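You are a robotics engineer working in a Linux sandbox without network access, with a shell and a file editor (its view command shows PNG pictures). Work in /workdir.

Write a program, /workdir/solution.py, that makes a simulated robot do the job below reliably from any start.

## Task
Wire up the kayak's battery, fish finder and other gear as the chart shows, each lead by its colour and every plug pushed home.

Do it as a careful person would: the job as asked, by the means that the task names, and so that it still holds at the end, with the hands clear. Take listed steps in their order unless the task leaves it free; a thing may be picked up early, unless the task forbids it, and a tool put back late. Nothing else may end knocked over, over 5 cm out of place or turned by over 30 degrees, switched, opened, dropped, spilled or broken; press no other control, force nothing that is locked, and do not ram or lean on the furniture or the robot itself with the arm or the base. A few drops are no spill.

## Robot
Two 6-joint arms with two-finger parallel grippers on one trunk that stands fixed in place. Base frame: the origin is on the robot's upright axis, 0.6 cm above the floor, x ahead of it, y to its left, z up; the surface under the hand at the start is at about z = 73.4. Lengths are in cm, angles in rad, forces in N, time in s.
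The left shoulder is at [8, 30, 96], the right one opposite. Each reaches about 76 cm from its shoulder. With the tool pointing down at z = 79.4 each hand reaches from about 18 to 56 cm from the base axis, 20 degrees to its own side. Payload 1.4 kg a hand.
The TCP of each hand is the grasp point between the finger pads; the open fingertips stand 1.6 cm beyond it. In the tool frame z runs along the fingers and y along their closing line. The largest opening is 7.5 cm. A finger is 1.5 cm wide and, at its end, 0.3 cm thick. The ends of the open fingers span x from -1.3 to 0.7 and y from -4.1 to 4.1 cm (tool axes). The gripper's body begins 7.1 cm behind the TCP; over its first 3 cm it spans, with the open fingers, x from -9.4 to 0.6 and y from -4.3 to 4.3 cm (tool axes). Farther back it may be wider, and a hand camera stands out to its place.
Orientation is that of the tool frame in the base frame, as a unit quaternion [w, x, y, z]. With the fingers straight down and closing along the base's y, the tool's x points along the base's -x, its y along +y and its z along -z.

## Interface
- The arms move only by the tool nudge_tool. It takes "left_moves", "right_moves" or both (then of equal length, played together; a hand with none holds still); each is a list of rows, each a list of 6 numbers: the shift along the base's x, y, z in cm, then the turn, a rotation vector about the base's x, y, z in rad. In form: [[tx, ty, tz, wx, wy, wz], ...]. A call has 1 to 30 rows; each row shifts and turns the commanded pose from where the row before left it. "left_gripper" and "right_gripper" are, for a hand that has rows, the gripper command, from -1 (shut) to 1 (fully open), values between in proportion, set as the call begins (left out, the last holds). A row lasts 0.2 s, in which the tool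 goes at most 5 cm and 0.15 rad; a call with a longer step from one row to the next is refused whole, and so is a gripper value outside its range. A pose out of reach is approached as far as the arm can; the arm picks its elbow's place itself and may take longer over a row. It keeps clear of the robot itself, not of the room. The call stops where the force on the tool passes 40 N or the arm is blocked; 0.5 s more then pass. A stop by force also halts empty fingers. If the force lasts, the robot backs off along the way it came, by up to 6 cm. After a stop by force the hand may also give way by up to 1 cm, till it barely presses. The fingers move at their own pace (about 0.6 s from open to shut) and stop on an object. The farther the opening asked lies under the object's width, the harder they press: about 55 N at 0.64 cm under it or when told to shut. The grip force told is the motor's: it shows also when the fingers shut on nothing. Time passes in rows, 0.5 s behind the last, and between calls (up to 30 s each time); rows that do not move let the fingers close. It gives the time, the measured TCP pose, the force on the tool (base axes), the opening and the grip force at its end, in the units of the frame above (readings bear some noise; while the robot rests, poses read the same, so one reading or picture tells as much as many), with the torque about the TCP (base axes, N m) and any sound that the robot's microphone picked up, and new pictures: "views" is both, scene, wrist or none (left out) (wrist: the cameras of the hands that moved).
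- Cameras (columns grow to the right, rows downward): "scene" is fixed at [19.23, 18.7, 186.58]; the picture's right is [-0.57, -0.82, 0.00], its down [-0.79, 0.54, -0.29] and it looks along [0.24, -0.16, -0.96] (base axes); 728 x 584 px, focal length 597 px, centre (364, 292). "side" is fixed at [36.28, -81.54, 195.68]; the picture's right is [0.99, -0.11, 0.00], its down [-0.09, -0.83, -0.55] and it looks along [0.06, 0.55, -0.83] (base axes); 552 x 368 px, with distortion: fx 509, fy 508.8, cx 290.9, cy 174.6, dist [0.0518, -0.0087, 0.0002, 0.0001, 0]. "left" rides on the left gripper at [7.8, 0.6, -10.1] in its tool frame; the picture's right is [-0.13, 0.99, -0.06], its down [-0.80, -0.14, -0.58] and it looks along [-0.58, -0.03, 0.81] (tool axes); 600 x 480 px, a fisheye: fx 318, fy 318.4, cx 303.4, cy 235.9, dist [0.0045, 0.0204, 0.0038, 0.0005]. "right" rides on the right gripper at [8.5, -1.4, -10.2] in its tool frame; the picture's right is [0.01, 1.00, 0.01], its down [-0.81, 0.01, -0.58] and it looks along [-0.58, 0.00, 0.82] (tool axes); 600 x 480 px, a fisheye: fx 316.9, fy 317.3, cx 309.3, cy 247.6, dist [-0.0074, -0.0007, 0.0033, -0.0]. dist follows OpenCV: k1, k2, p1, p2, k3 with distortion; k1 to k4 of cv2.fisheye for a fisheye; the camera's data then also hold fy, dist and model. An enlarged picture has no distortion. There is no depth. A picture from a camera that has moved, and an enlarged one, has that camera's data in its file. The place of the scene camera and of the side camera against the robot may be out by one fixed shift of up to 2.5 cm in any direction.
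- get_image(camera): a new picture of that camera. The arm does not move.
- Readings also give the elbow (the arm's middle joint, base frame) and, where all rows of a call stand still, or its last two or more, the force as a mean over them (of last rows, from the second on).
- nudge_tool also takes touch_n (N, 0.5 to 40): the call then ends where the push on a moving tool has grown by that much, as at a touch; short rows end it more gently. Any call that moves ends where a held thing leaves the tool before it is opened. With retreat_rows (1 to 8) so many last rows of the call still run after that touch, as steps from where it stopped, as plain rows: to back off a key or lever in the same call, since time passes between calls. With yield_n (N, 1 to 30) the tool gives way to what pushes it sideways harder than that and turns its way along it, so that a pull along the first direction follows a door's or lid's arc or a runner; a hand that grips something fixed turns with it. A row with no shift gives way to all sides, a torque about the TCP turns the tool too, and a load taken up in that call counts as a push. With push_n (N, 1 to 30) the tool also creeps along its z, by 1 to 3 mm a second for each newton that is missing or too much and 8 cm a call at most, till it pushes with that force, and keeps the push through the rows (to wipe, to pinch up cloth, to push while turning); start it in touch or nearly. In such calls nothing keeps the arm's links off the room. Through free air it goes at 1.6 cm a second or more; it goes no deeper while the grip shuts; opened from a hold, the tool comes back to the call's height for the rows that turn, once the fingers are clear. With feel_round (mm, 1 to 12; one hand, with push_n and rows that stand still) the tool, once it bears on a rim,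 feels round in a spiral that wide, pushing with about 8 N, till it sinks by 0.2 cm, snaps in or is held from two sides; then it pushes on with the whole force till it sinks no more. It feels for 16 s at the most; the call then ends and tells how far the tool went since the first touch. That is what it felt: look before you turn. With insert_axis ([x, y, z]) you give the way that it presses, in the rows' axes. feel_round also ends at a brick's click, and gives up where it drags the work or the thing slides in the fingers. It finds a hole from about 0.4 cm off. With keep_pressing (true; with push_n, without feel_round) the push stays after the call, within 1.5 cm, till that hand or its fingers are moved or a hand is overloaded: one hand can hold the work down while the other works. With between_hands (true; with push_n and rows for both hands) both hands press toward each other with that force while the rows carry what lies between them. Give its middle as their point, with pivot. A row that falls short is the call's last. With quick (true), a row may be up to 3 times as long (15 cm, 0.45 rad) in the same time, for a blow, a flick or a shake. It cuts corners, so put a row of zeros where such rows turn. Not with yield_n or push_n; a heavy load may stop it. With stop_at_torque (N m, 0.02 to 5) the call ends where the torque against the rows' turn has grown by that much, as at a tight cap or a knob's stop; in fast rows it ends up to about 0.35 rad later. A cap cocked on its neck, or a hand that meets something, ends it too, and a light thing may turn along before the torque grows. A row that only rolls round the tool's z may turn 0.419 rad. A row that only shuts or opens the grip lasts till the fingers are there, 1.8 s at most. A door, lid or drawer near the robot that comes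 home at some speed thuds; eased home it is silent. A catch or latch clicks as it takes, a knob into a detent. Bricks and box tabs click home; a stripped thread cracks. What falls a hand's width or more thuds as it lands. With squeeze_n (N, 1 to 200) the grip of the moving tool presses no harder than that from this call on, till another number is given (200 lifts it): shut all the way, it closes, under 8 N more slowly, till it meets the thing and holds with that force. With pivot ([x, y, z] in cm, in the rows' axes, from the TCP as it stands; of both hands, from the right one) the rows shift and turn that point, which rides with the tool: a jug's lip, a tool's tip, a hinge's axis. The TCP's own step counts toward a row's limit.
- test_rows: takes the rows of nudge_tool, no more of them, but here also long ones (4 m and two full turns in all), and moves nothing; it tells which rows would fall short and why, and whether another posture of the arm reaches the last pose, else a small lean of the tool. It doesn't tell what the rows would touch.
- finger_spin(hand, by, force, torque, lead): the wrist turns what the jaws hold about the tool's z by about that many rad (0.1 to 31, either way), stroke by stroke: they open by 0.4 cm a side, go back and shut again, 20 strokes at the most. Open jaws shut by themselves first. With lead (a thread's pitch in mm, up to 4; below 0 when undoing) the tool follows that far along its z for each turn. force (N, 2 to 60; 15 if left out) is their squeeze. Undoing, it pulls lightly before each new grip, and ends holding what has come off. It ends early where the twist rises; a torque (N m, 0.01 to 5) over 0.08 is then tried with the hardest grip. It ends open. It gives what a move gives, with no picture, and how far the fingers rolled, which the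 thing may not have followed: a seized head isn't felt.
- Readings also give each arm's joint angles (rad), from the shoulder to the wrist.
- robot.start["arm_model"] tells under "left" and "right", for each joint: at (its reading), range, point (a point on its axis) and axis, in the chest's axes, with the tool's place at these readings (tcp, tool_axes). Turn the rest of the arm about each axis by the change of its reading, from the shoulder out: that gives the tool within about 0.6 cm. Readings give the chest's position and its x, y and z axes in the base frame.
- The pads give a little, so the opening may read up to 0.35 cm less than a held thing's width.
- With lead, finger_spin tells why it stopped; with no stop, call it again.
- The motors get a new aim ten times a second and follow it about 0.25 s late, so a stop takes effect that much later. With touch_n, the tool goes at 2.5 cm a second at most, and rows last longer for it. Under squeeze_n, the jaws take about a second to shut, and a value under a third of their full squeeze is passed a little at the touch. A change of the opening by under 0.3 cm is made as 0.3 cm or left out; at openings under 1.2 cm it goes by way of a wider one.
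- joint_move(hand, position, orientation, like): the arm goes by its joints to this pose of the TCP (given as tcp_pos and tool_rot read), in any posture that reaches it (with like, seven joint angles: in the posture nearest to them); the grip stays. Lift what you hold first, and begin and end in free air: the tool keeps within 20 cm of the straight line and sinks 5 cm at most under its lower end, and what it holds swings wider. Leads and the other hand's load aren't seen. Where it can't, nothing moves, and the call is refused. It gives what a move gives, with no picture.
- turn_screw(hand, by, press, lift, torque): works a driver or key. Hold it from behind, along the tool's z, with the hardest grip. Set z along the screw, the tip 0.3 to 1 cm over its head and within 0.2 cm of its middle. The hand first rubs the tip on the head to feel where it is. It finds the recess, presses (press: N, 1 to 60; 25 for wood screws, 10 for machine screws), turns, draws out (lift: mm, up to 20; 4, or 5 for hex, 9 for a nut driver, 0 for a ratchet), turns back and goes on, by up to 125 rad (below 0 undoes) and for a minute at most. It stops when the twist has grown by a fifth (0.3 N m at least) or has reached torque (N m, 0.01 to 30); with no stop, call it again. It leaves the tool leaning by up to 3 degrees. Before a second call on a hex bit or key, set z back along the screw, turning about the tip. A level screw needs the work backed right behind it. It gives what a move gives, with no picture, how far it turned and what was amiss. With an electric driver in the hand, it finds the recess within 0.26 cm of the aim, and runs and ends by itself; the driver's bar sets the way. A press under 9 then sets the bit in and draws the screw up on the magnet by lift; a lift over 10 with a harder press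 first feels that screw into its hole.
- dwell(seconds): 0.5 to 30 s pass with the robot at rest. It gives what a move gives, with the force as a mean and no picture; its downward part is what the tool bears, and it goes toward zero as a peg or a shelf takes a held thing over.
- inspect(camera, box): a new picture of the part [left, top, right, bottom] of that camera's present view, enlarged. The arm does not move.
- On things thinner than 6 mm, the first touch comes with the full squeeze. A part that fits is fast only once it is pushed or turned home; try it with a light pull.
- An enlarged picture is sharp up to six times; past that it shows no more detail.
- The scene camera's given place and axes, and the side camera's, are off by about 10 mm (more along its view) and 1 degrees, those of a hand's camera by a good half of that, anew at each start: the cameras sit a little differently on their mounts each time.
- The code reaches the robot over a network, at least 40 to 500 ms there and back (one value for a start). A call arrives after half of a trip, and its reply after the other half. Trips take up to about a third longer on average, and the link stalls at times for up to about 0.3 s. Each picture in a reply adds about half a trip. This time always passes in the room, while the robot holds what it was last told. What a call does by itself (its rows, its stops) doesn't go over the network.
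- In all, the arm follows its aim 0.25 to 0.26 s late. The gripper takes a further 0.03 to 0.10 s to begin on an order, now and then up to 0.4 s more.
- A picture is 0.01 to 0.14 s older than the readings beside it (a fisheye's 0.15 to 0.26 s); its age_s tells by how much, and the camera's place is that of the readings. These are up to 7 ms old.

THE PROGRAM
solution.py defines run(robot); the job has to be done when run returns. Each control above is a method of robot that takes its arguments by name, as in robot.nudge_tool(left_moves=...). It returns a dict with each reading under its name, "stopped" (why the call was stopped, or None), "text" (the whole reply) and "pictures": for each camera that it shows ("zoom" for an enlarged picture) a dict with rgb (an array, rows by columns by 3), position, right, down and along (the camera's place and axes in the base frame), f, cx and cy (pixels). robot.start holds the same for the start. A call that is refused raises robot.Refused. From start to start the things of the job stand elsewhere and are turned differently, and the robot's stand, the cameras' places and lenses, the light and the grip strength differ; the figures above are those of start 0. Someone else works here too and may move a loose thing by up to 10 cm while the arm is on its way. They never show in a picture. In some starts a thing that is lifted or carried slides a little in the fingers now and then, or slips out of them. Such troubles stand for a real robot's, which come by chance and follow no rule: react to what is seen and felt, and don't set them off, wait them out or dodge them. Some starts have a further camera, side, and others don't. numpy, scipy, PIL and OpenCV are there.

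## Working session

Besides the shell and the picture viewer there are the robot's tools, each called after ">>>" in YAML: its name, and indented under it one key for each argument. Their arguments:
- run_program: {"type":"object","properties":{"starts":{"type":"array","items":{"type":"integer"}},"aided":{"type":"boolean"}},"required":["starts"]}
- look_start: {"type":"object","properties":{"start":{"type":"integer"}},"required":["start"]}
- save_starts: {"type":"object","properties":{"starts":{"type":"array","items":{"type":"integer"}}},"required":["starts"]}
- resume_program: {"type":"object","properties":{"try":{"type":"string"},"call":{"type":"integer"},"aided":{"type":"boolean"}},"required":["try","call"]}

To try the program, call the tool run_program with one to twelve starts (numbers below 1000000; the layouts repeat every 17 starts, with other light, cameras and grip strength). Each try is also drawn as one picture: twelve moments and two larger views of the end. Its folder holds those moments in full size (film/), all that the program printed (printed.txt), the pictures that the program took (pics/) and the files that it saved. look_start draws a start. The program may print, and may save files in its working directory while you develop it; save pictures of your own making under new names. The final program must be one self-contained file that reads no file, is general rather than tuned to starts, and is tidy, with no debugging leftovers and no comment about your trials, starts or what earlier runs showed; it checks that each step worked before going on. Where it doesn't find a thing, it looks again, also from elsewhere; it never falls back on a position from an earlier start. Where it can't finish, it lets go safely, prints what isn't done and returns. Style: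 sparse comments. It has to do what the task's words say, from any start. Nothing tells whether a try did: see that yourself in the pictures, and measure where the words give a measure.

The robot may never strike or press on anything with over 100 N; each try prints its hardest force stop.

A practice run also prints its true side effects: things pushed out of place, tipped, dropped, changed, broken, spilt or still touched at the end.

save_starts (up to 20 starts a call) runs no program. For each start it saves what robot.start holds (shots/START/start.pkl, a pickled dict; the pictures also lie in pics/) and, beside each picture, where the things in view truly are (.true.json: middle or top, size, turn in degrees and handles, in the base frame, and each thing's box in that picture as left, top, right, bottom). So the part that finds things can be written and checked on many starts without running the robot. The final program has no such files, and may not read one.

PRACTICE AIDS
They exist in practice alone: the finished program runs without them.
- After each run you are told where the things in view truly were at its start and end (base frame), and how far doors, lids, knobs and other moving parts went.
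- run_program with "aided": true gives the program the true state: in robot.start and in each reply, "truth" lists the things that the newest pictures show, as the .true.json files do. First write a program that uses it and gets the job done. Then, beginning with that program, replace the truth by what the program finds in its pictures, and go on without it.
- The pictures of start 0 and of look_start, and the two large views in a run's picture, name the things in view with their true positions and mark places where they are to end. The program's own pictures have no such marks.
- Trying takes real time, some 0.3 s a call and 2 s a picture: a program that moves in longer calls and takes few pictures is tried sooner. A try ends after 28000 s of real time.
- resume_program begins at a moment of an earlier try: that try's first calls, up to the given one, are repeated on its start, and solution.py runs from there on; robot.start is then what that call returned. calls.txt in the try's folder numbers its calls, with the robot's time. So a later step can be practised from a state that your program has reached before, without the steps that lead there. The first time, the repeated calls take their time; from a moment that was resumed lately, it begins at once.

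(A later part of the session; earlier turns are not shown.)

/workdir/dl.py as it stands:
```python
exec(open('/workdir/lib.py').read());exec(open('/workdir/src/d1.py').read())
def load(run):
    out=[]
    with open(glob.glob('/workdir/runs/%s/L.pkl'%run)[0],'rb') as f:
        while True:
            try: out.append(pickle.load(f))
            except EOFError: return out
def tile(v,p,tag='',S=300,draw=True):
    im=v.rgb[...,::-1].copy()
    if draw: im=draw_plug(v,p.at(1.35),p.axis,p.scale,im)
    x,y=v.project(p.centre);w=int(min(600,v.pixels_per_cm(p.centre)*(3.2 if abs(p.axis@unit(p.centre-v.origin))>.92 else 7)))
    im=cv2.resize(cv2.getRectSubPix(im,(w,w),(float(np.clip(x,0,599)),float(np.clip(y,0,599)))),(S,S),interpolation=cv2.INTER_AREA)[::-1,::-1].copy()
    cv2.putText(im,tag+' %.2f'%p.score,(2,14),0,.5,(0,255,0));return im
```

```bash
cd /workdir && ls && wc -l src/*.py && cat tmp/f0.py
```

```text
__pycache__
build.sh
dec.py
dl.py
ed.py
fits.py
lg.py
lg.sh
lib.py
lk.py
mk.py
mont.py
pics
runs
shots
solution.py
sq.py
src
src_021
src_022
src_028
src_031
src_old
start0
tmp
   116 src/d1.py
    44 src/dev_base.py
    27 src/dev_survey.py
    17 src/e1.py
     2 src/e10.py
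    21 src/e11.py
     5 src/e12.py
    22 src/e13.py
    22 src/e2.py
    23 src/e3.py
    37 src/e4.py
    23 src/e5.py
    22 src/e6.py
     7 src/e7.py
    47 src/e8.py
    37 src/e9.py
    34 src/fit.py
   395 src/p1_core.py
   189 src/p2_rig.py
   105 src/p3_ports.py
   262 src/p4_plugs.py
   264 src/p5_board.py
   277 src/p6_plan.py
   370 src/p7_job.py
    72 src/sfm.py
    46 src/x0.py
  2486 total
exec(open('dl.py').read())
import json
def survey_views(run):
    st=pickle.load(open('runs/%s/start.pkl'%run,'rb'));arms=[Arm(st,'left'),Arm(st,'right')];V=[]
    for i,a in enumerate(arms):
        V.append([View(st['pictures'][a.name],a)])
        for f,stop in zip(sorted(glob.glob('runs/%s/pics/0??_%s.json'%(run,a.name)))[1:],SURVEY):
            p=json.load(open(f));p['rgb']=cv2.imread(f[:-4]+'png')[...,::-1]
            x,y,z,yaw,lean=stop[i];path=straight_path(a,a.joints,tool_pose([x,y*a.side,z],yaw*a.side,lean)) or [a.joints]
            moved=np.zeros(6)
            for aim in [a.joints]+path: moved=np.where(np.abs(path[-1]-aim)>.5*JOINT_PLAY,path[-1]-aim,moved)
            a.slack=moved.clip(-JOINT_BACKLASH,JOINT_BACKLASH);a.joints=path[-1];V[-1].append(View(p,a))
    return arms,[v for pair in zip(*V) for v in pair]
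RUNS=[d[5:] for d in sorted(glob.glob('runs/028*')+glob.glob('runs/031*'))]
if __name__=='__main__':
    D={}
    for run in RUNS:
        arms,V=survey_views(run);old=pickle.load(open('runs/%s/S27.pkl'%run,'rb'))['arms']
        tr=feature_tracks(V)
        for a,b in zip(arms,old): a.errors=b.errors
        D[run]=arms,V,tr
    View.__getstate__=lambda s:{k:v for k,v in s.__dict__.items() if k not in('blurred','fingers')}
    pickle.dump(D,open('tmp/SV.pkl','wb'))
    ims=[]
    for run in RUNS[::3]+RUNS[-1:]:
        arms,V,_=D[run];a=arms[0];W=[v for v in V if v.arm is a];v=W[0];v.pose=a.camera
        S=np.percentile([w.grey for w in W],85,axis=0).astype(np.uint8)
        for f in finger_points(7.5):
            c=v.project(f[:8].mean(0)).astype(int);im=cv2.cvtColor(cv2.resize(S[c[1]-22:c[1]+50,c[0]-35:c[0]+35],None,fx=4,fy=4),cv2.COLOR_GRAY2BGR)
            cv2.polylines(im,[cv2.convexHull(np.int32((v.project(f[:12])-c+[35.5,22.5])*4))],True,(255,0,255));ims.append(im)
    mont(ims,6,'tmp/lk.png')
```

View /workdir/tmp/lk.png

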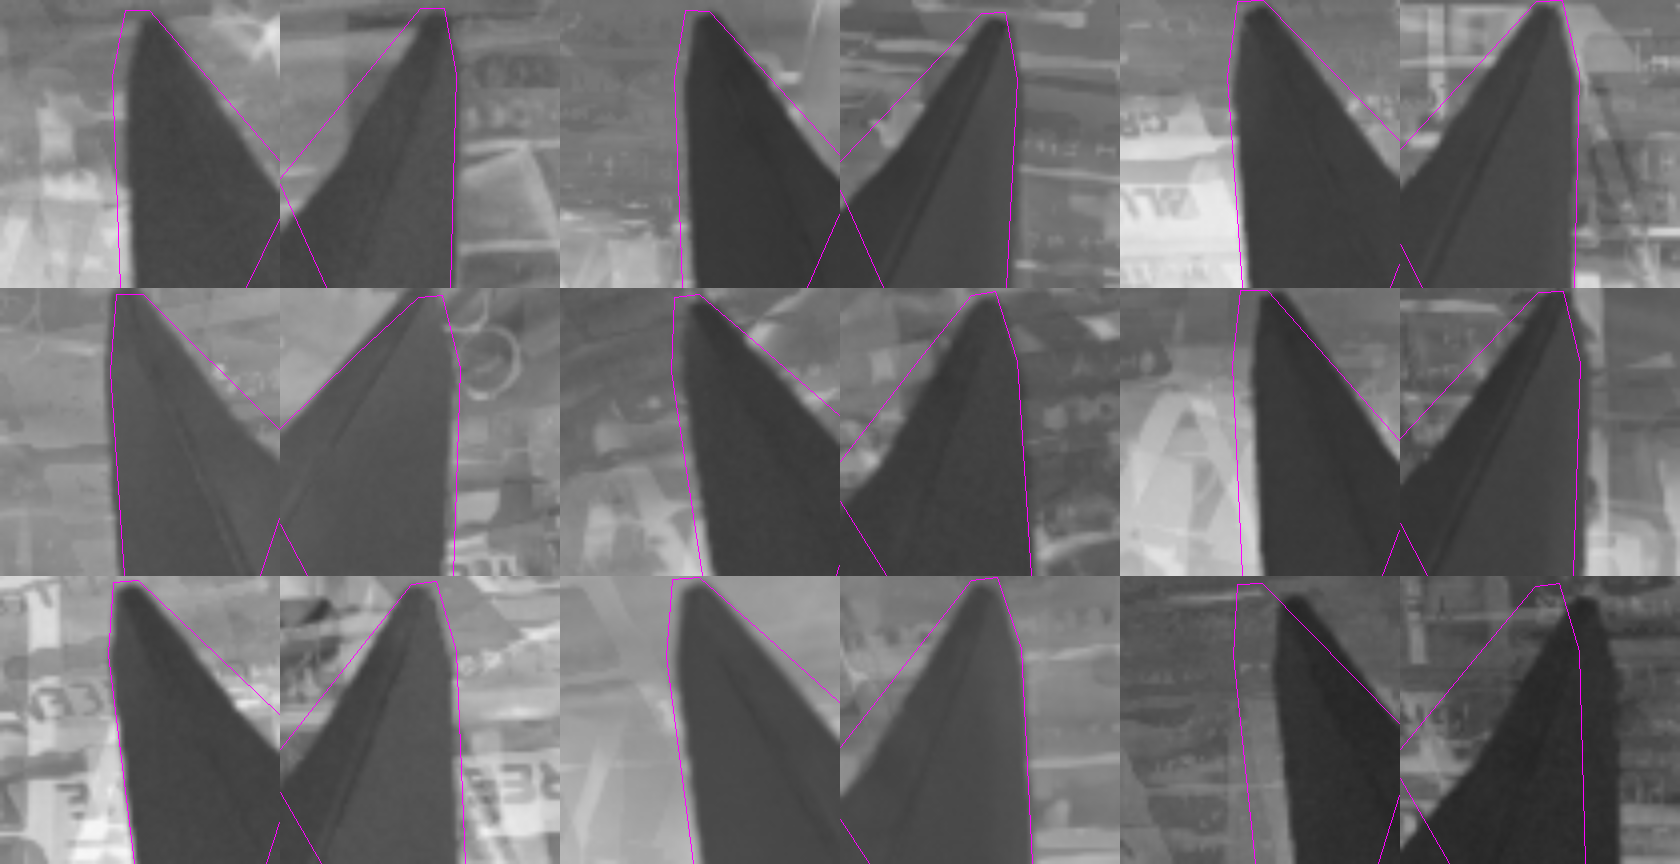

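```bash
cd /workdir && cat src/p1*.py
```

```text
"""Wires the kayak's gear as its chart shows. Lengths are in cm, in the base frame."""
import itertools
from contextlib import suppress

import cv2
import numpy as np
from scipy import ndimage, sparse
from scipy.optimize import least_squares, linear_sum_assignment
from scipy.sparse.csgraph import connected_components
from scipy.spatial.transform import Rotation

UP = np.array([0.0, 0.0, 1.0])
JOINTS = [0, 1, 3, 4, 5, 6]
JOINT_PLAY = np.radians([0.26, 0.42, 0.48, 0.36, 0.29, 0.24])
JOINT_BACKLASH = np.radians([0.14, 0, 0, 0, 0.04, 0])
JOINT_STIFFNESS = np.array([80.0, 80, 80, 10, 10, 10])
JOINT_FLEX = np.radians([0.045, 0.045, 0.04, 0.22, 0.22, 0.22])
MOST_LAG = 0.46  # rad; an arm counts as blocked when a joint lags little more than this
LEAST_ELBOW = 0.5  # rad; a straighter elbow may fold the wrong way
CALIBRATION_SPREAD = np.r_[np.radians([1.3, 0.4, 0.3, 2.5, 1.3, 2.5]), [0.4] * 3, [0.009] * 3]


class Trouble(Exception):
    """A step did not work."""


# ---------------------------------------------------------------- geometry

def norm(v):
    return np.linalg.norm(v, axis=-1)


def unit(v):
    v = np.asarray(v, float)
    return v / (np.linalg.norm(v, axis=-1, keepdims=True) + 1e-12)


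def turn(vector):
    return cv2.Rodrigues(np.asarray(vector, float))[0]


def turn_vector(matrix):
    return Rotation.from_matrix(matrix).as_rotvec()


def skew(v):
    return np.cross(np.eye(3), v[..., None, :])


def frame(position, axes):
    pose = np.eye(4)
    pose[:3, :3], pose[:3, 3] = axes, position
    return pose


def place(pose, points):
    return np.asarray(points, float) @ pose[:3, :3].T + pose[:3, 3]


def shifted(pose, shift):
    return frame(pose[:3, 3] + shift, pose[:3, :3])


def step_between(a, b):
    return np.r_[b[:3, 3] - a[:3, 3], turn_vector(b[:3, :3] @ a[:3, :3].T)]


def stepped(pose, step):
    return frame(pose[:3, 3] + step[:3], turn(step[3:]) @ pose[:3, :3])


def heading(yaw, rise=0.0):
    yaw, rise = np.radians([yaw, rise])
    return np.array([np.cos(yaw) * np.cos(rise), np.sin(yaw) * np.cos(rise), np.sin(rise)])


def yaw_of(v):
    return np.degrees(np.arctan2(v[1], v[0]))


def rise_of(v):
    return np.degrees(np.arcsin(np.clip(unit(v)[2], -1, 1)))


def angle_between(a, b):
    return np.degrees(np.arccos(np.clip(unit(a) @ unit(b), -1, 1)))


def tool_pose(position, yaw, lean):
    """Fingers down, leant forward by lean and headed along yaw (degrees)."""
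    axes = turn(UP * np.radians(yaw)) @ turn([0, -np.radians(lean), 0]) @ np.diag([-1.0, 1, -1])
    return frame(position, axes)


def meeting_point(origins, directions, weights=1.0):
    across = np.eye(3) - directions[:, :, None] * directions[:, None]
    across = across * np.reshape(weights, (-1, 1, 1))
    return np.linalg.lstsq(across.sum(0), np.einsum('nij,nj->i', across, origins), rcond=None)[0]


def finger_points(opening):
    """Points on the outside of either finger, from its tip up, in the tool frame."""
    outline = [(0.5, 1.6, 0.3), (-0.5, 1.6, 0.3), (0.6, 0.3, 0.6), (-1.5, 0.3, 0.6), (0.6, -1.5, 1.2), (-3, -1.5, 0.9),
               (0.6, -3.5, 1.9), (-5, -3.4, 1.2), (-7.3, -4.7, 1.5), (-8.3, -5, 1.8), (-9.2, -5.3, 2), (0.6, -6, 2.7),
               (-4, -6, 2.7)]
    return np.array([[(x, way * (opening / 2 + y), z) for x, z, thick in outline for y in (0, thick)]
                     for way in (1, -1)])


def camera_pose(picture):
    axes = np.c_[picture['right'], picture['down'], picture['along']]
    return frame(picture['position'], Rotation.from_matrix(axes).as_matrix())


class View:
    """A picture with its lens and its best known pose."""

    def __init__(self, picture, arm=None):
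        self.rgb = np.ascontiguousarray(picture['rgb'], np.uint8)
        self.size = np.array(self.rgb.shape[1::-1])
        self.focal = np.array([picture['f'], picture.get('fy', picture['f'])])
        self.centre = np.array([picture['cx'], picture['cy']]) - 0.5
        self.fisheye = picture.get('model') == 'fisheye'
        self.dist = np.asarray(picture.get('dist', [0, 0]), float)[:4 if self.fisheye else 2]
        self.pose = camera_pose(picture)
        self.blurred = {}
        self.fingers = np.zeros(self.rgb.shape[:2], np.uint8)
        self.arm = arm
        if arm:
            self.joints = arm.nearest_joints(self.pose @ np.linalg.inv(arm.mount), arm.joints) - arm.slack
            self.pose = arm.camera_at(self.joints)
            for finger in place(arm.pose_at(self.joints), finger_points(arm.opening)):
                cv2.fillConvexPoly(self.fingers, cv2.convexHull(self.project(finger).clip(-9999, 9999).astype(np.int32)), 1)

    @property
    def origin(self):
        return self.pose[:3, 3]

    @property
    def grey(self):
        return cv2.cvtColor(self.rgb, cv2.COLOR_RGB2GRAY)

    def logs(self, blur):
        """The picture's logarithm, blurred by about so many pixels."""
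        level = round(3 * np.log(max(blur, 0.5)))
        if level not in self.blurred:
            self.blurred[level] = np.log(cv2.GaussianBlur(self.rgb.astype(np.float32), (0, 0), np.exp(level / 3)) + 10)
        return self.blurred[level]

    def _stretch(self, r):
        return 1 + sum(k * r ** (2 * i + 2) for i, k in enumerate(self.dist))

    def project(self, points):
        local = (np.asarray(points, float) - self.origin) @ self.pose[:3, :3]
        off = norm(local[..., :2]) + 1e-12
        r = np.arctan2(off, local[..., 2]) if self.fisheye else off / np.maximum(local[..., 2], 1e-3)
        r = r * self._stretch(np.minimum(r, 1.3))
        return local[..., :2] * (r / off)[..., None] * self.focal + self.centre

    def rays(self, pixels):
        flat = (np.asarray(pixels, float) - self.centre) / self.focal
        r = seen = norm(flat) + 1e-12
        for _ in range(10):
            r = seen / self._stretch(r)
        if self.fisheye:
            r = np.tan(np.minimum(r, 1.5))
        local = np.concatenate([flat * (r / seen)[..., None], np.ones(r.shape + (1,))], -1)
        return unit(local) @ self.pose[:3, :3].T

    def on_level(self, pixels, z):
        rays = self.rays(pixels)
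        return self.origin + rays * ((z - self.origin[2]) / np.minimum(rays[..., 2:], -1e-3))

    def shows(self, points, margin=0):
        pixels = self.project(points)
        column, row = np.moveaxis(pixels.clip(0, self.size - 1).astype(int), -1, 0)
        return np.all((pixels >= margin) & (pixels < self.size - 1 - margin), -1) & (self.fingers[row, column] == 0)

    def pixels_per_cm(self, point):
        across = unit(np.cross(point - self.origin, self.pose[:3, 2] + 1e-6))
        return norm(self.project(point + 0.1 * across) - self.project(point)) * 10

    def sample(self, points, image=None):
        pixels = self.project(points).astype(np.float32)
        return cv2.remap(self.rgb if image is None else image, pixels, None, cv2.INTER_LINEAR,
                         borderMode=cv2.BORDER_REPLICATE)


# ---------------------------------------------------------------- arms

class Arm:
    """One arm's kinematics. Joint angles are those the motors read; poses are true unless named read."""

    def __init__(self, start, name):
        model = start['arm_model'][name]
        chest = frame(start['chest position'], np.array(start['chest axes']).T)
        self.name = name
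        self.side = 1 if name == 'left' else -1
        self.home = np.array(model['at'])[JOINTS]
        self.limits = np.array(model['range'])[JOINTS].T
        self.limits[0, 2] = LEAST_ELBOW
        self.points = place(chest, model['point'])[JOINTS]
        self.axes = unit(np.array(model['axis'])[JOINTS] @ chest[:3, :3].T)
        self.tool = chest @ frame(model['tcp'], Rotation.from_matrix(np.array(model['tool_axes']).T).as_matrix())
        self.mount = np.linalg.inv(self.tool) @ camera_pose(start['pictures'][name])
        self.errors = np.zeros(12)  # joint offsets, then the camera's shift and turn on its mount
        self.droop = np.zeros(6)  # the middle of the band in which friction holds each joint behind its aim
        self.joints = self.home
        self.read(start, [self.home])
        self.aim, self.aim_known = self.joints, True

    def read(self, reply, course):
        """Takes in a reply's readings. The course of aims that led there tells how the gears' slack lies."""
        w, x, y, z = reply[self.name + '_tool_rot']
        pose = frame(reply[self.name + '_tcp_pos'], Rotation.from_quat([x, y, z, w]).as_matrix())
        motors = self.nearest_joints(pose, np.array(reply[self.name + '_joint angles'])[JOINTS])
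        moved = motors - self.joints
        for aim in course:
            moved = np.where(np.abs(course[-1] - aim) > 2.2 * JOINT_PLAY, course[-1] - aim, moved)
        self.slack = moved.clip(-JOINT_BACKLASH, JOINT_BACKLASH)
        self.joints = motors - self.slack
        self.force = np.array(reply[self.name + '_force'])
        self.opening = reply[self.name + '_grip_width']

    def chain(self, joints):
        """The tool's pose and each joint's point and axis."""
        axes, shift, points, spins = np.eye(3), np.zeros(3), [], []
        for point, axis, angle in zip(self.points, self.axes, joints - self.home):
            points.append(axes @ point + shift)
            spins.append(axes @ axis)
            axes = axes @ turn(axis * angle)
            shift = points[-1] - axes @ point
        return frame(shift, axes) @ self.tool, np.array(points), np.array(spins)

    def jacobian(self, joints, at=None):
        pose, points, spins = self.chain(joints)
        return np.r_[np.cross(spins, (pose[:3, 3] if at is None else at) - points).T, spins.T]

    def nearest_joints(self, read_pose, joints):
        weight = np.array([0.05] * 3 + [1.0] * 3)
        for _ in range(25):
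            pose, points, spins = self.chain(joints)
            miss = step_between(pose, read_pose) * weight
            if np.abs(miss).max() < 2e-5:
                break
            slope = np.c_[np.cross(spins, pose[:3, 3] - points), spins] * weight
            change = np.linalg.solve(slope @ slope.T + 1e-4 * np.eye(6), slope @ miss)
            joints = joints + change / max(1, np.abs(change).max() / 0.5)
        return joints

    def bend(self, joints):
        """How far the links lie from the motors' readings: offsets, and sag under their weight."""
        pose, points, spins = self.chain(joints)
        centres = np.array([points[0], (points[1] + points[2]) / 2, (points[2] + points[3]) / 2,
                            points[4], points[5], points[5] + 4 * pose[:3, 2]])
        weights = np.triu(np.tile([0, 14.4, 9.6, 4.6, 3.9, 5.9], (6, 1)))
        levers = (weights @ centres - weights.sum(1)[:, None] * points) / 100
        torque = np.sum(spins * np.cross(levers, -UP), 1)
        sag = np.array([0, 0.045, 0.04, 0.25, 0, 0]) * torque
        sag[4] = 0.2 * np.tanh(torque[4] / 0.1)
        return self.errors[:6] + np.radians(sag)

    def pose_at(self, joints):
        return self.chain(joints + self.bend(joints))[0]

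    @property
    def pose(self):
        return self.pose_at(self.joints)

    @property
    def camera(self):
        """The camera's pose in the tool frame."""
        return stepped(self.mount, self.errors[6:])

    def camera_at(self, joints):
        return self.pose_at(joints) @ self.camera

    def loading(self, joints, point, direction):
        """The joints' torques per newton that a point of the tool pushes with, and the most that they can push."""
        torques = direction @ self.jacobian(joints, place(self.chain(joints)[0], point))[:3] / 100
        room = np.minimum(MOST_LAG, np.where(torques > 0, self.limits[1] - joints, joints - self.limits[0]) - 0.06)
        return torques, np.min(np.maximum(room, 0.03) * JOINT_STIFFNESS / (np.abs(torques) + 1e-6))

    def joints_for(self, pose, near=None, margin=0.03):
        """The readings at which the tool truly is at this pose, or None if it is out of reach."""
        if near is None:
            bearing = yaw_of(place(pose, [-4.4, 0, -16]) - self.points[0])
            twist = (yaw_of(pose[:3, 1]) - 90 - bearing + 180) % 360 - 180
            near = np.array([np.radians(bearing) * self.axes[0, 2], 0.3, 2.1, 0.3, np.pi / 2,
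                             np.radians(twist) * self.axes[5, 2]])
        links = self.nearest_joints(pose, near)
        if np.abs(self.chain(links)[0] - pose).max() > 0.01:
            return None
        joints = links - self.bend(links)
        return joints if np.all((joints > self.limits[0] + margin) & (joints < self.limits[1] - margin)) else None


# ---------------------------------------------------------------- self-calibration

def feature_tracks(views):
    """Features of the room seen in three views or more: (view, track, ray in the camera) per sighting."""
    sift = cv2.SIFT_create(1500, contrastThreshold=0.02)
    rays, marks = [], []
    for view in views:
        stack = np.array([v.grey for v in views if v.arm is view.arm])
        room = cv2.erode((np.percentile(stack, 85, axis=0) > 90).astype(np.uint8), np.ones((9, 9)))
        points, found = sift.detectAndCompute(view.grey, room)
        if found is None:
            points, found = [], np.zeros((0, 128), np.float32)
        pixels = np.reshape([p.pt for p in points], (-1, 2)) - 0.25
        rays.append(view.rays(pixels) @ view.pose[:3, :3])
        marks.append(np.sqrt(found / found.sum(1, keepdims=True)))
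    first = np.cumsum([0] + [len(r) for r in rays])
    links = [np.zeros((0, 2), int)]
    for a, b in itertools.combinations(range(len(views)), 2):
        if min(len(rays[a]), len(rays[b])) < 20:
            continue
        likeness = marks[a] @ marks[b].T
        i, j = np.arange(len(likeness)), likeness.argmax(1)
        keep, best = likeness.argmax(0)[j] == i, likeness[i, j]
        likeness[i, j] = 0
        keep &= 1 - best < 0.55 * (1 - likeness.max(1))
        keep &= norm(rays[a] - rays[b][j]) > (0.02 if views[a].arm is views[b].arm else 0)
        i, j = i[keep], j[keep]
        if len(i) >= 14:
            flat = [r[:, :2] / r[:, 2:] for r in (rays[a][i], rays[b][j])]
            agree = cv2.findEssentialMat(*flat, np.eye(3), cv2.RANSAC, 0.999, 0.004)[1]
            if agree is not None and agree.sum() >= 14:
                links.append(np.c_[i + first[a], j + first[b]][agree.ravel() > 0])
    links = np.concatenate(links)
    graph = sparse.coo_matrix((np.ones(len(links)), links.T), shape=(first[-1],) * 2)
    track = connected_components(graph, directed=False)[1]
    seen_in = np.repeat(np.arange(len(views)), np.diff(first))
    spread = np.bincount(np.unique(np.c_[track, seen_in], axis=0)[:, 0])
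    keep = ((spread >= 3) & (np.bincount(track) <= spread * 1.2))[track]
    return seen_in[keep], np.unique(track[keep], return_inverse=True)[1], np.concatenate(rays)[keep]


def calibrate(arms, views):
    """Bundle adjustment of both arms' joint offsets and camera mounts. Gives the agreeing sightings per arm."""
    seen_in, track, rays = feature_tracks(views)
    if len(track) < 100:
        return [0, 0]
    count, marks = len(views), track.max() + 1
    own = [slice(0, 12) if v.arm is arms[0] else slice(12, 24) for v in views]
    state = np.r_[arms[0].errors, arms[1].errors, np.zeros(6 * count)]
    prior = np.r_[CALIBRATION_SPREAD, CALIBRATION_SPREAD, np.tile([0.06] * 3 + [0.002] * 3, count)] ** -2

    def sightings():
        arms[0].errors, arms[1].errors = state[:12].copy(), state[12:24].copy()
        for view, wobble in zip(views, state[24:].reshape(-1, 6)):
            view.pose = stepped(view.arm.camera_at(view.joints), wobble)
        poses = np.array([v.pose for v in views])[seen_in]
        return poses[:, :3, 3], np.einsum('nij,nj->ni', poses[:, :3, :3], rays)

    def rough_points(origins, directions):
        lead = np.unique(track, return_index=True)[1]
        trials = origins[lead] + directions[lead] * np.geomspace(10, 500, 60)[:, None, None]
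        cost = [np.bincount(track, norm(unit(t[track] - origins) - directions)) for t in trials]
        return trials[np.argmin(cost, 0), np.arange(marks)]

    def blocks(values, index):
        return sparse.bsr_matrix((values, index, np.arange(len(index) + 1)),
                                 shape=(3 * len(index), values.shape[2] * (count if index is seen_in else marks)))

    for k in range(40):
        origins, directions = sightings()
        if k in (0, 8):
            points = rough_points(origins, directions)
        reach = norm(points[track] - origins)
        towards = unit(points[track] - origins)
        miss = towards - directions
        weight = 500 / np.hypot(1, norm(miss) / max(0.0015, 0.05 * 0.8 ** k))[:, None, None]
        slope = (np.eye(3) - towards[:, :, None] * towards[:, None]) / reach[:, None, None] * weight
        by_point = blocks(slope, track)
        by_view = blocks(np.concatenate([-slope, skew(directions) * weight], 2), seen_in)
        spread = np.c_[np.zeros((6 * count, 24)), np.eye(6 * count)]
        for i, view in enumerate(views):
            links = view.joints + view.arm.bend(view.joints)
            on_mount = np.kron(np.eye(2), view.arm.chain(links)[0][:3, :3])
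            spread[6 * i:6 * i + 6, own[i]] = np.c_[view.arm.jacobian(links, view.origin), on_mount]
        far = np.bincount(track, reach) / np.bincount(track)
        inverse = (by_point.T @ by_point + sparse.diags(np.repeat(10 / far ** 2, 3))).tobsr((3, 3))
        inverse.data = np.linalg.inv(inverse.data)
        mixed, residual = by_view.T @ by_point, (miss * weight[:, 0]).ravel()
        reduced = (by_view.T @ by_view - mixed @ inverse @ mixed.T).toarray()
        pull = by_view.T @ residual - mixed @ (inverse @ (by_point.T @ residual))
        change = -np.linalg.solve(spread.T @ reduced @ spread + np.diag(prior), spread.T @ pull + prior * state)
        moves = -(inverse @ (by_point.T @ residual + mixed.T @ (spread @ change))).reshape(-1, 3)
        points = points + moves / np.maximum(1, norm(moves) / (0.3 * far))[:, None]
        state += change
    sightings()
    agreeing = np.bincount(seen_in[norm(miss) < 0.004], minlength=count)
    return [sum(n for n, v in zip(agreeing, views) if v.arm is arm) for arm in arms]
```

```bash
cd /workdir && cat src/p2*.py src/p4*.py
```

```text
# ---------------------------------------------------------------- moving and looking

def straight_path(arm, joints, goal, pace=3.0):
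    """Joint angles along the straight line to a pose, or None if the arm cannot follow it."""
    start = arm.pose_at(joints)
    step = step_between(start, goal)
    count = max(1, int(np.ceil(max(norm(step[:3]) / pace, norm(step[3:]) / 0.12))))
    path = []
    for k in range(1, count + 1):
        following = arm.joints_for(stepped(start, step * k / count), joints, margin=0.01)
        if following is None or np.abs(following - joints).max() > 0.45:
            return None
        joints = following
        path.append(joints)
    return path


def joint_path(arm, joints, goal):
    step = step_between(arm.chain(joints)[0], arm.chain(goal)[0])
    count = max(1, int(np.ceil(max(np.abs(goal - joints).max() / 0.1, norm(step[:3]) / 2.5))))
    return list(np.linspace(joints, goal, count + 1)[1:])


def rows_between(arm, joints, goal):
    """Joint angles up to a goal, each within one row's step of the last."""
    step = step_between(arm.chain(joints)[0], arm.chain(goal)[0])
    if norm(step[:3]) < 4.8 and norm(step[3:]) < 0.145:
        return [goal]
    middle = (joints + goal) / 2
    return rows_between(arm, joints, middle) + rows_between(arm, middle, goal)


class Rig:
    """The robot's controls, in calibrated terms."""

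    def __init__(self, robot):
        self.robot = robot
        self.arms = [Arm(robot.start, 'left'), Arm(robot.start, 'right')]
        self.sounds = ''

    def other(self, arm):
        return self.arms[arm is self.arms[0]]

    def follow(self, paths, opening=None, **options):
        """Plays {arm: joint path}. Gives the last reply; its 'stopped' tells if a path was cut short."""
        courses = {arm: [arm.aim] for arm in paths}
        for arm, course in courses.items():
            for joints in paths[arm]:
                course += rows_between(arm, course[-1], joints.clip(*arm.limits))
            if opening is not None:
                options[arm.name + '_gripper'] = float(np.clip(opening / 3.75 - 1, -1, 1))
        length = max(len(course) for course in courses.values())
        for course in courses.values():
            course += course[-1:] * (length - len(course))
        for first in range(0, length - 1, 30):
            parts = {arm: course[first:first + 31] for arm, course in courses.items()}
            for arm, part in parts.items():
                poses = [arm.chain(joints)[0] for joints in part]
                options[arm.name + '_moves'] = [step_between(a, b).tolist() for a, b in zip(poses, poses[1:])]
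            try:
                reply = dict(self.robot.nudge_tool(**options))
            except self.robot.Refused as refusal:
                raise Trouble(f'a move was refused: {refusal}')
            self.sounds += reply['text'].partition('heard:')[2].partition('\n')[0]
            if 'short' in reply['text'] and not reply['stopped']:
                reply['stopped'] = 'it fell short'
            for arm, part in parts.items():
                arm.read(reply, part)
                arm.aim = arm.joints + arm.droop if reply['stopped'] else part[-1]
                arm.aim_known &= not reply['stopped']
            if reply['stopped']:
                break
        return reply

    def glide(self, paths, **options):
        """Follows {arm: joint path}, easing out, with each joint's aim ahead by what its friction takes."""
        courses, endings = {}, {}
        for arm, path in paths.items():
            before = path[-2] if len(path) > 1 else arm.joints
            path = [arm.joints] + path[:-1] + [before + (path[-1] - before) * part for part in (0.5, 0.8, 0.95, 1)]
            ways = np.tanh(np.diff(path, axis=0) / 0.001)
            ways[-4:] = np.tanh((path[-1] - before) / 0.001)
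            courses[arm], endings[arm] = path[1:] + arm.droop + JOINT_PLAY * ways, (before, ways[-1])
        reply = self.follow(courses, **options)
        if reply['stopped']:
            raise Trouble('an arm was stopped: ' + reply['stopped'])
        for arm, (before, way) in endings.items():
            if not arm.aim_known:
                arm.aim, arm.aim_known = arm.joints + arm.droop + JOINT_PLAY * way, True
            lag, moved = arm.aim - arm.joints, arm.joints - before
            arm.droop = np.where(moved * way > 0.001, lag - JOINT_PLAY * np.sign(moved),
                                 arm.droop.clip(lag - JOINT_PLAY, lag + JOINT_PLAY)).clip(-0.03, 0.03)
        return reply

    def line(self, arm, goal, pace=3.0, **options):
        path = straight_path(arm, arm.joints, goal, pace)
        if path is None:
            raise Trouble('a pose is out of reach')
        return self.glide({arm: path}, **options)

    def heard(self, sound):
        """Whether a sound was heard since this was last asked."""
        sounds, self.sounds = self.sounds, ''
        return sound in sounds

    def grip(self, arm, opening):
        return self.follow({arm: [arm.aim] * 3}, opening)

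    def look(self, arm):
        return View(self.robot.get_image(camera=arm.name)['pictures'][arm.name], arm)

    def lens(self, arm):
        """A hand's camera as it stands now, without a new picture."""
        view = View(self.robot.start['pictures'][arm.name])
        view.pose = arm.camera_at(arm.joints)
        return view

    def zoom(self, arm, point, radius):
        """An enlarged picture round a point."""
        lens = self.lens(arm)
        half = np.clip(radius * lens.pixels_per_cm(point), 45, lens.size[1] / 2)
        middle = np.clip(lens.project(point), half, lens.size - half)
        box = [int(round(v)) for v in np.r_[middle - half, middle + half]]
        return View(self.robot.inspect(camera=arm.name, box=box)['pictures']['zoom'], arm)


class Thrust:
    """A straight push with a point of the tool, from a pose at which that point about touches."""

    def __init__(self, rig, arm, pose, point, direction):
        self.rig, self.arm, self.pose, self.point, self.direction = rig, arm, pose, point, direction
        self.joints, deeper = (arm.joints_for(shifted(pose, direction * depth), arm.joints, -0.1) for depth in (0, 1))
        if self.joints is None or deeper is None:
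            raise Trouble('a push is out of reach')
        self.advance = deeper - self.joints
        self.torques, self.strength = arm.loading(self.joints, point, direction)
        self.force = self.depth = 0

    def miss(self):
        """Where the point is, from where it is at the pose."""
        pose = self.arm.pose_at(self.arm.joints - JOINT_FLEX * self.torques * self.force)
        return place(pose, self.point) - place(self.pose, self.point)

    def move(self, depth, pace):
        self.force, self.depth = 0, depth
        self.rig.line(self.arm, shifted(self.pose, self.direction * depth), pace)

    def press(self, forces):
        """The joints are springs: each aim lies as far beyond its place as its share of the push needs."""
        rest = self.joints + self.advance * self.depth + self.arm.droop + JOINT_PLAY * np.tanh(self.advance / 0.003)
        aims = rest + np.outer(forces, self.torques * (1 / JOINT_STIFFNESS + JOINT_FLEX))
        self.force = 0 if self.rig.follow({self.arm: list(aims)})['stopped'] else forces[-1]
        self.depth = self.miss() @ self.direction

    def touch(self):
        """Brings the point to bear lightly. A gap that a push closes makes it rise, so it then starts from nearer."""
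        contact = 0
        self.move(-1.3, 0.7)
        for _ in range(3):
            self.move(contact - 0.6, 0.45)
            self.move(contact, 0.3)
            if norm(self.miss()) > 1.1:
                return False
            self.press([1.5, 3, 3, 3])
            contact = self.depth
            if abs(self.miss()[2]) < 0.14:
                break
        return True

    def drive(self, most):
        """Pushes harder and harder until something snaps, then eases off. Gives how far the point went in."""
        first = self.depth
        for force in np.unique(np.minimum([9, 13, 16, 19, 22, 25, 28, 31, 35], min(most, self.strength))):
            self.press([(self.force + force) / 2] + [force] * 3)
            astray = norm(self.miss() - self.direction * self.depth) > 0.8 or self.depth > first + 1.3
            if astray or not self.force or 'snap' in self.rig.sounds:
                break
        gain = 0 if astray else self.depth - first
        self.press([self.force * 0.6, self.force * 0.3, 0])
        return gain

    def withdraw(self):
        """Draws back and tells whether the point came along. If it is held fast, the arm relaxes again."""
        depth = self.depth
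        self.move(depth - 1.5, 0.5)
        free = self.miss() @ self.direction < depth - 0.6
        self.move(-2.4 if free else depth, 0.6)
        return free
# ---------------------------------------------------------------- plugs

PLUG_FACE, PLUG_TIP, PLUG_TAIL = 1.35, 2.23, -2.28  # from the middle of its coloured body
PIN = PLUG_TIP - PLUG_FACE
COLOURS = ['red', 'white', 'blue', 'green', 'yellow']
TRACE_STEP = 0.75


class Plug:
    """A plug: the middle of its body, and its axis towards the pin."""
    radius = 0.75

    def __init__(self, colour, centre, axis, scale, score=0.0):
        self.colour, self.centre, self.axis, self.scale, self.score = colour, centre, unit(axis), scale, score

    def at(self, along):
        return self.centre + np.multiply.outer(along, self.axis) * self.scale

    def moved(self, pose):
        return type(self)(self.colour, place(pose, self.centre), pose[:3, :3] @ self.axis, self.scale, self.score)


class Stretch(Plug):
    """A short stretch of a lead's cable, which can be taken like a plug."""
    radius = 0.24


def tint(logs, colour):
    r, g, b = np.moveaxis(logs, -1, 0)
    if colour == 'red':
        return r - np.maximum(g, b) - 0.3 * np.maximum(g - b, 0)
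    if colour == 'yellow':
        return np.minimum(r, g) - b - np.maximum(g - r, 0)
    if colour == 'green':
        return 1.5 * (g - np.maximum(r, b))
    if colour == 'blue':
        return 1.5 * (b - np.maximum(r, g))
    return 1.5 * logs.min(-1) - 0.7 * logs.max(-1) - 3.6


def plug_edges(facing):
    """Edge samples of a plug whose axis has this cosine to the line of sight.

    Columns: along the axis, sideways, bulge; the outward normal, sideways and ahead; 1 on the boot, 0 on the body.
    """
    def arc(along, radius, bulge, outward, boot, count):
        t = (np.arange(count) + 0.5) * np.pi / count
        normal = unit(np.c_[abs(facing) * np.cos(t) * bulge, np.sin(t)]) * outward
        return np.c_[np.full(count, along), radius * np.cos(t), radius * np.sin(t) * bulge, normal, np.full(count, boot)]

    def flanks(ends, radii, boot, count):
        return [[along, radius * way, 0, way, 0, boot] for way in (1, -1)
                for along, radius in np.linspace([ends[0], radii[0]], [ends[1], radii[1]], count)]

    end_on = abs(facing) > 0.88
    behind = 1 if facing > 0 else -1
    edges = [flanks((-0.85, 1.15), (0.75, 0.75), 0, 3 if end_on else 7),
             arc(*((1.25, 0.75) if abs(facing) > 0.7 else (1.35, 0.65)), 1, 1, 0, 12 if end_on else 8),
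             arc(*((-0.95, 0.75) if end_on else (-1.35, 0.56)), -1, -1, 0, 8 if end_on else 4),
             flanks((-2.15, -1.6), (0.32, 0.4), 1, 2 if end_on else 3),
             arc(-1.35, 0.43, behind, 1, 1, 10 if end_on else 5),
             arc(-2.28, 0.24, behind, -1, 1, 6 if end_on else 3)]
    return np.concatenate(edges)


def plug_scores(view, plug, centres, axes, reach):
    """How well each trial pose's edges show in a view, 0 to 1, comparing the picture reach cm to either side."""
    edges = plug_edges(np.mean(axes @ unit(plug.centre - view.origin)))
    sight = unit(centres - view.origin)[:, None]
    axes = axes[:, None]
    side = unit(np.cross(axes, sight))
    ahead = np.cross(sight, side)
    bulge = np.cross(axes, side) * np.sign(np.sum(axes * sight, -1, keepdims=True))
    points = centres[:, None] + (edges[:, :1] * axes + edges[:, 1:2] * side + edges[:, 2:3] * bulge) * plug.scale
    outward = (edges[:, 3:4] * side + edges[:, 4:5] * ahead) * reach
    logs = view.logs(reach * view.pixels_per_cm(plug.centre) * 0.7)
    inner, outer = view.sample(points - outward, logs), view.sample(points + outward, logs)
    boot = edges[:, 5] > 0
    rise = np.where(boot, outer.max(-1) - inner.max(-1), tint(inner, plug.colour) - tint(outer, plug.colour))
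    marks = 0.75 * np.tanh(rise / np.where(boot, 0.5, 0.3)) + 0.25 * np.tanh(norm(inner - outer) / 0.4)
    body, tail = marks[:, ~boot].mean(1), marks[:, boot].mean(1)
    return 0.45 * body + 0.25 * tail + 0.3 * np.minimum(body, tail)


def fit_plug(views, plug, up, spread, reaches):
    """The best pose near a guess. Spread: cm along, beside and above it, then its swing and tilt in rad."""
    side = unit(np.cross(up, plug.axis))
    basis = np.array([plug.axis, side, np.cross(plug.axis, side)])
    noise = np.random.default_rng(0)
    best, shape = np.zeros(5), np.eye(5)
    for reach in np.repeat(reaches, 3):
        trials = best + noise.standard_normal((400, 5)) @ np.linalg.cholesky(shape).T
        trials[0] = best
        changes = trials * spread
        centres, axes = plug.centre + changes[:, :3] @ basis, unit(plug.axis + changes[:, 3:] @ basis[1:])
        scores = np.array([plug_scores(view, plug, centres, axes, reach) for view in views])
        order = np.argsort(0.004 * np.sum(trials ** 2, 1) - scores.sum(0))
        best, shape = trials[order[0]], 1.5 * np.cov(trials[order[:30]].T) + 1e-4 * np.eye(5)
    return Plug(plug.colour, centres[order[0]], axes[order[0]], plug.scale, scores[:, order[0]].min())


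def fit_held(views, held):
    """A plug between the fingers, in the tool frame, from its collar and its nose as they show from behind."""
    side = np.array([0, 1.0, 0])
    top = np.cross(held.axis, side)
    rises, asides = np.linspace(-0.8, 0.8, 81), np.linspace(-0.24, 0.24, 25)
    shifts = rises[:, None, None] * top + (asides[:, None] - held.centre[1]) * side
    rear = front = 0
    for view in views:
        tool = view.arm.pose_at(view.joints)
        logs = view.logs(0.015 * view.pixels_per_cm(place(tool, held.centre)))

        def rim(along, radius, angles):
            spokes = (np.outer(np.sin(angles), side) + np.outer(np.cos(angles), top)) * held.scale
            return [view.sample(place(tool, held.at(along) + shifts.reshape(-1, 1, 3) + spokes * (radius + d)),
                                logs).reshape(*shifts.shape[:2], -1, 3) for d in (-0.04, 0.04)]

        boot, collar = rim(-1.35, 0.43, np.linspace(-1.7, 1.7, 28))
        edge, shoulder = rim(-1.35, 0.56, np.linspace(-1.7, 1.7, 28))
        nose, beyond = rim(1.25, 0.75, np.linspace(-0.55, 0.55, 16) - 0.15 * view.arm.camera[1, 3])
        rear += np.mean(np.tanh((collar.max(-1) - boot.max(-1)) / 0.4) + 0.6 * np.tanh(norm(edge - shoulder) / 0.4)
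                        - np.tanh(norm(edge - collar) / 0.3), -1) / len(views)
        front += np.mean(0.6 * np.tanh(norm(nose - beyond) / 0.5)
                         + 0.5 * np.tanh((tint(nose, held.colour) - tint(beyond, held.colour)) / 0.25), -1) / len(views)
    unlikely = (0.7 * rises[:, None] ** 2 + 1.3 * (rises[:, None] - rises) ** 2)[..., None] + 3 * asides ** 2
    i, j, k = np.unravel_index(np.argmax(rear[:, None] + front - unlikely), unlikely.shape)
    tail, nose = held.at(-PLUG_FACE) + shifts[i, k], held.at(PLUG_FACE) + shifts[j, k]
    return Plug(held.colour, (tail + nose) / 2, nose - tail, held.scale, rear[i, k])


def body_colour(view, plug):
    """The colour that a view shows on a plug's body, or None if its boot is not dark."""
    side = unit(np.cross(plug.axis, plug.centre - view.origin))
    spots = plug.at(np.linspace(-0.5, 1.1, 7))[:, None] + np.linspace(-0.4, 0.4, 5)[:, None] * side
    body = np.median(view.sample(spots, view.logs(0.6)), (0, 1))
    boot = view.sample(plug.at(np.linspace(-2.2, -1.4, 7))[None], view.logs(0.6)).max(-1).min()
    if body.max() - boot < 0.15:
        return None
    strengths = {colour: tint(body, colour) for colour in ('red', 'green', 'blue')}
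    strengths.update(yellow=tint(body, 'yellow') - 0.15, white=0.25)
    return max(strengths, key=strengths.get)


def level_grid(centre, half, cell):
    """Points on a level, as a picture from above."""
    xs, ys = (np.arange(-h, h, cell) for h in half)
    return centre + np.stack(np.broadcast_arrays(xs[:, None], ys, 0.0), -1)


def spot_plugs(view, colour, grid, free, scale):
    """Plugs of a colour that lie on the free part of a level grid, best first."""
    cell = grid[0, 1, 1] - grid[0, 0, 1]
    strength = tint(view.sample(grid, view.logs(cell * view.pixels_per_cm(grid.mean((0, 1))) / 2)), colour)

    def opened(width):
        return cv2.morphologyEx(strength, cv2.MORPH_OPEN,
                                cv2.getStructuringElement(cv2.MORPH_ELLIPSE, (int(width / cell) | 1,) * 2))

    blobs = cv2.GaussianBlur(opened(0.9) - opened(3.2), (0, 0), 0.45 / cell)
    peaks = (blobs == cv2.dilate(blobs, np.ones((int(1.5 / cell),) * 2))) & (blobs > 0.06) & free & view.shows(grid, 6)
    headings = np.array([heading(yaw) for yaw in range(0, 360, 10)])
    found = []
    for centre in grid[peaks][np.argsort(-blobs[peaks])[:16]]:
        axes = np.tile(headings, (3, 1))
        centres = centre + axes * np.repeat([-0.3, 0, 0.3], len(headings))[:, None]
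        scores = plug_scores(view, Plug(colour, centre, UP, scale), centres, axes, 0.25)
        if scores.max() > 0.27:
            guess = Plug(colour, centres[scores.argmax()], axes[scores.argmax()], scale)
            plug = fit_plug([view], guess, UP, [0.3, 0.3, 0.05, 0.2, 0.05], [0.2])
            if plug.score > 0.48 and body_colour(view, plug) == colour:
                found.append(plug)
    return sorted(found, key=lambda plug: -plug.score)


class Clutter:
    """Where views show leads on a level grid."""

    def __init__(self, views, grid):
        self.grid, self.cell = grid, grid[0, 1, 1] - grid[0, 0, 1]
        self.strength = {colour: np.zeros(grid.shape[:2], np.float32) for colour in COLOURS}
        self.distances = {}
        ranges = np.array([norm(grid - view.origin) + 999 * ~view.shows(grid) for view in views])
        for view, near in zip(views, ranges < np.minimum(ranges.min(0) + 12, 999)):
            logs = view.sample(grid, view.logs(0.06 * view.pixels_per_cm(grid.mean((0, 1)))))
            for colour, strength in self.strength.items():
                seen = tint(logs, colour)
                if colour == 'white':
                    seen = np.minimum(seen - self.usual(seen), 0.1 + 3 * (logs.mean(-1) - self.usual(logs.mean(-1))))
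                else:
                    seen -= self.usual(seen).clip(-0.1 * (colour == 'blue'))
                np.maximum(strength, seen * near, out=strength)
        coloured = np.max([self.strength[colour] for colour in COLOURS if colour != 'white'], 0)
        coloured = cv2.dilate(coloured, np.ones((int(0.3 / self.cell) | 1,) * 2))
        self.strength['white'] -= (coloured - 0.2).clip(0, self.strength['white'])

    def usual(self, image):
        low = np.median(image) - 2
        return cv2.medianBlur(((image - low) * 64 + 0.5).clip(0, 255).astype(np.uint8), int(6 / self.cell) | 1) / 64 + low

    def at(self, image, points):
        cells = (points - self.grid[0, 0])[..., :2] / self.cell
        return ndimage.map_coordinates(image, np.moveaxis(cells, -1, 0), order=1)

    def mask(self, colours):
        strengths = np.array([self.strength[colour] for colour in COLOURS])
        mask = (strengths.max(0) > 0.24) & np.isin(COLOURS, colours)[strengths.argmax(0)]
        _, labels, stats, _ = cv2.connectedComponentsWithStats(mask.astype(np.uint8))
        return mask & (norm(stats[:, [cv2.CC_STAT_WIDTH, cv2.CC_STAT_HEIGHT]]) * self.cell > 2.5)[labels]

    def room(self, points, colour):
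        """Each point's distance from the leads of the other colours."""
        if colour not in self.distances:
            free = ~self.mask([other for other in COLOURS if other != colour])
            self.distances[colour] = cv2.distanceTransform(free.astype(np.uint8), cv2.DIST_L2, 5).clip(0, 999) * self.cell
        return self.at(self.distances[colour], points)

    def cable_marks(self, colour, points, ahead):
        left, middle, right = (self.at(self.strength[colour], points + np.cross(UP, ahead) * aside)
                               for aside in (0.55, 0, -0.55))
        ridge = middle - 0.7 * np.maximum(left, right) - 0.3 * np.minimum(left, right)
        return np.tanh(ridge / 0.22).clip(0) + 0.2 * middle.clip(0, 1)

    def fit_stretch(self, stretch):
        """The stretch of cable that lies nearest a guess."""
        aside, swing = (values.reshape(-1, 1) for values in np.mgrid[-1.8:1.8:73j, -0.5:0.5:11j])
        side = np.cross(UP, stretch.axis)
        centres, axes = stretch.centre + aside * side, unit(stretch.axis + swing * side)
        scores = np.mean([self.cable_marks(stretch.colour, centres + axes * along + side * off, axes)
                          for along in np.linspace(-1, 1, 7) for off in (-0.15, 0.15)], 0)
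        best = np.argmax(scores - 0.04 * aside[:, 0] ** 2)
        return Stretch(stretch.colour, centres[best], axes[best], stretch.scale, scores[best])

    def trace(self, colour, start, direction):
        """The course of a cable from a point on, in steps of TRACE_STEP."""
        points = start + np.outer(np.linspace(-0.4, 0.4, 5), unit(np.cross(UP, direction)))
        paths, angles = points[:, None], np.full(5, np.radians(yaw_of(direction)))
        scores, peaks, best, course = np.zeros(5), np.zeros(5), 0, paths[2]
        bends = np.array([-0.5, -0.28, -0.12, 0, 0.12, 0.28, 0.5])
        while len(paths) and paths.shape[1] < 110:
            angles = (angles[:, None] + bends).ravel()
            parents = np.repeat(np.arange(len(paths)), len(bends))
            ahead = np.c_[np.cos(angles), np.sin(angles), 0 * angles]
            points = paths[parents, -1] + ahead * TRACE_STEP
            scores = (scores[:, None] - bends ** 2).ravel() + self.cable_marks(colour, points, ahead) - 0.55
            peaks = np.maximum(peaks[parents], scores)
            order = np.argsort(-scores)[:500]
            cells = np.round(np.c_[points[:, :2], angles][order] / 0.2)
            order = order[np.sort(np.unique(cells, axis=0, return_index=True)[1])][:120]
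            order = order[scores[order] > np.maximum(peaks[order], best - 2) - 3.8]
            paths = np.concatenate([paths[parents[order]], points[order, None]], 1)
            angles, scores, peaks = angles[order], scores[order], peaks[order]
            if len(scores) and scores[0] > best:
                best, course = scores[0], paths[0]
        return course

    def longest(self, colour, where):
        """The longest course of a cable that shows on a part of the grid."""
        points = self.grid[self.mask([colour]) & where]
        course = max((self.trace(colour, point, heading(yaw)) for point in points[::len(points) // 8 + 1]
                      for yaw in range(0, 180, 45)), key=len, default=points)
        return self.trace(colour, course[-1], course[-4] - course[-1]) if len(course) > 4 else course
```

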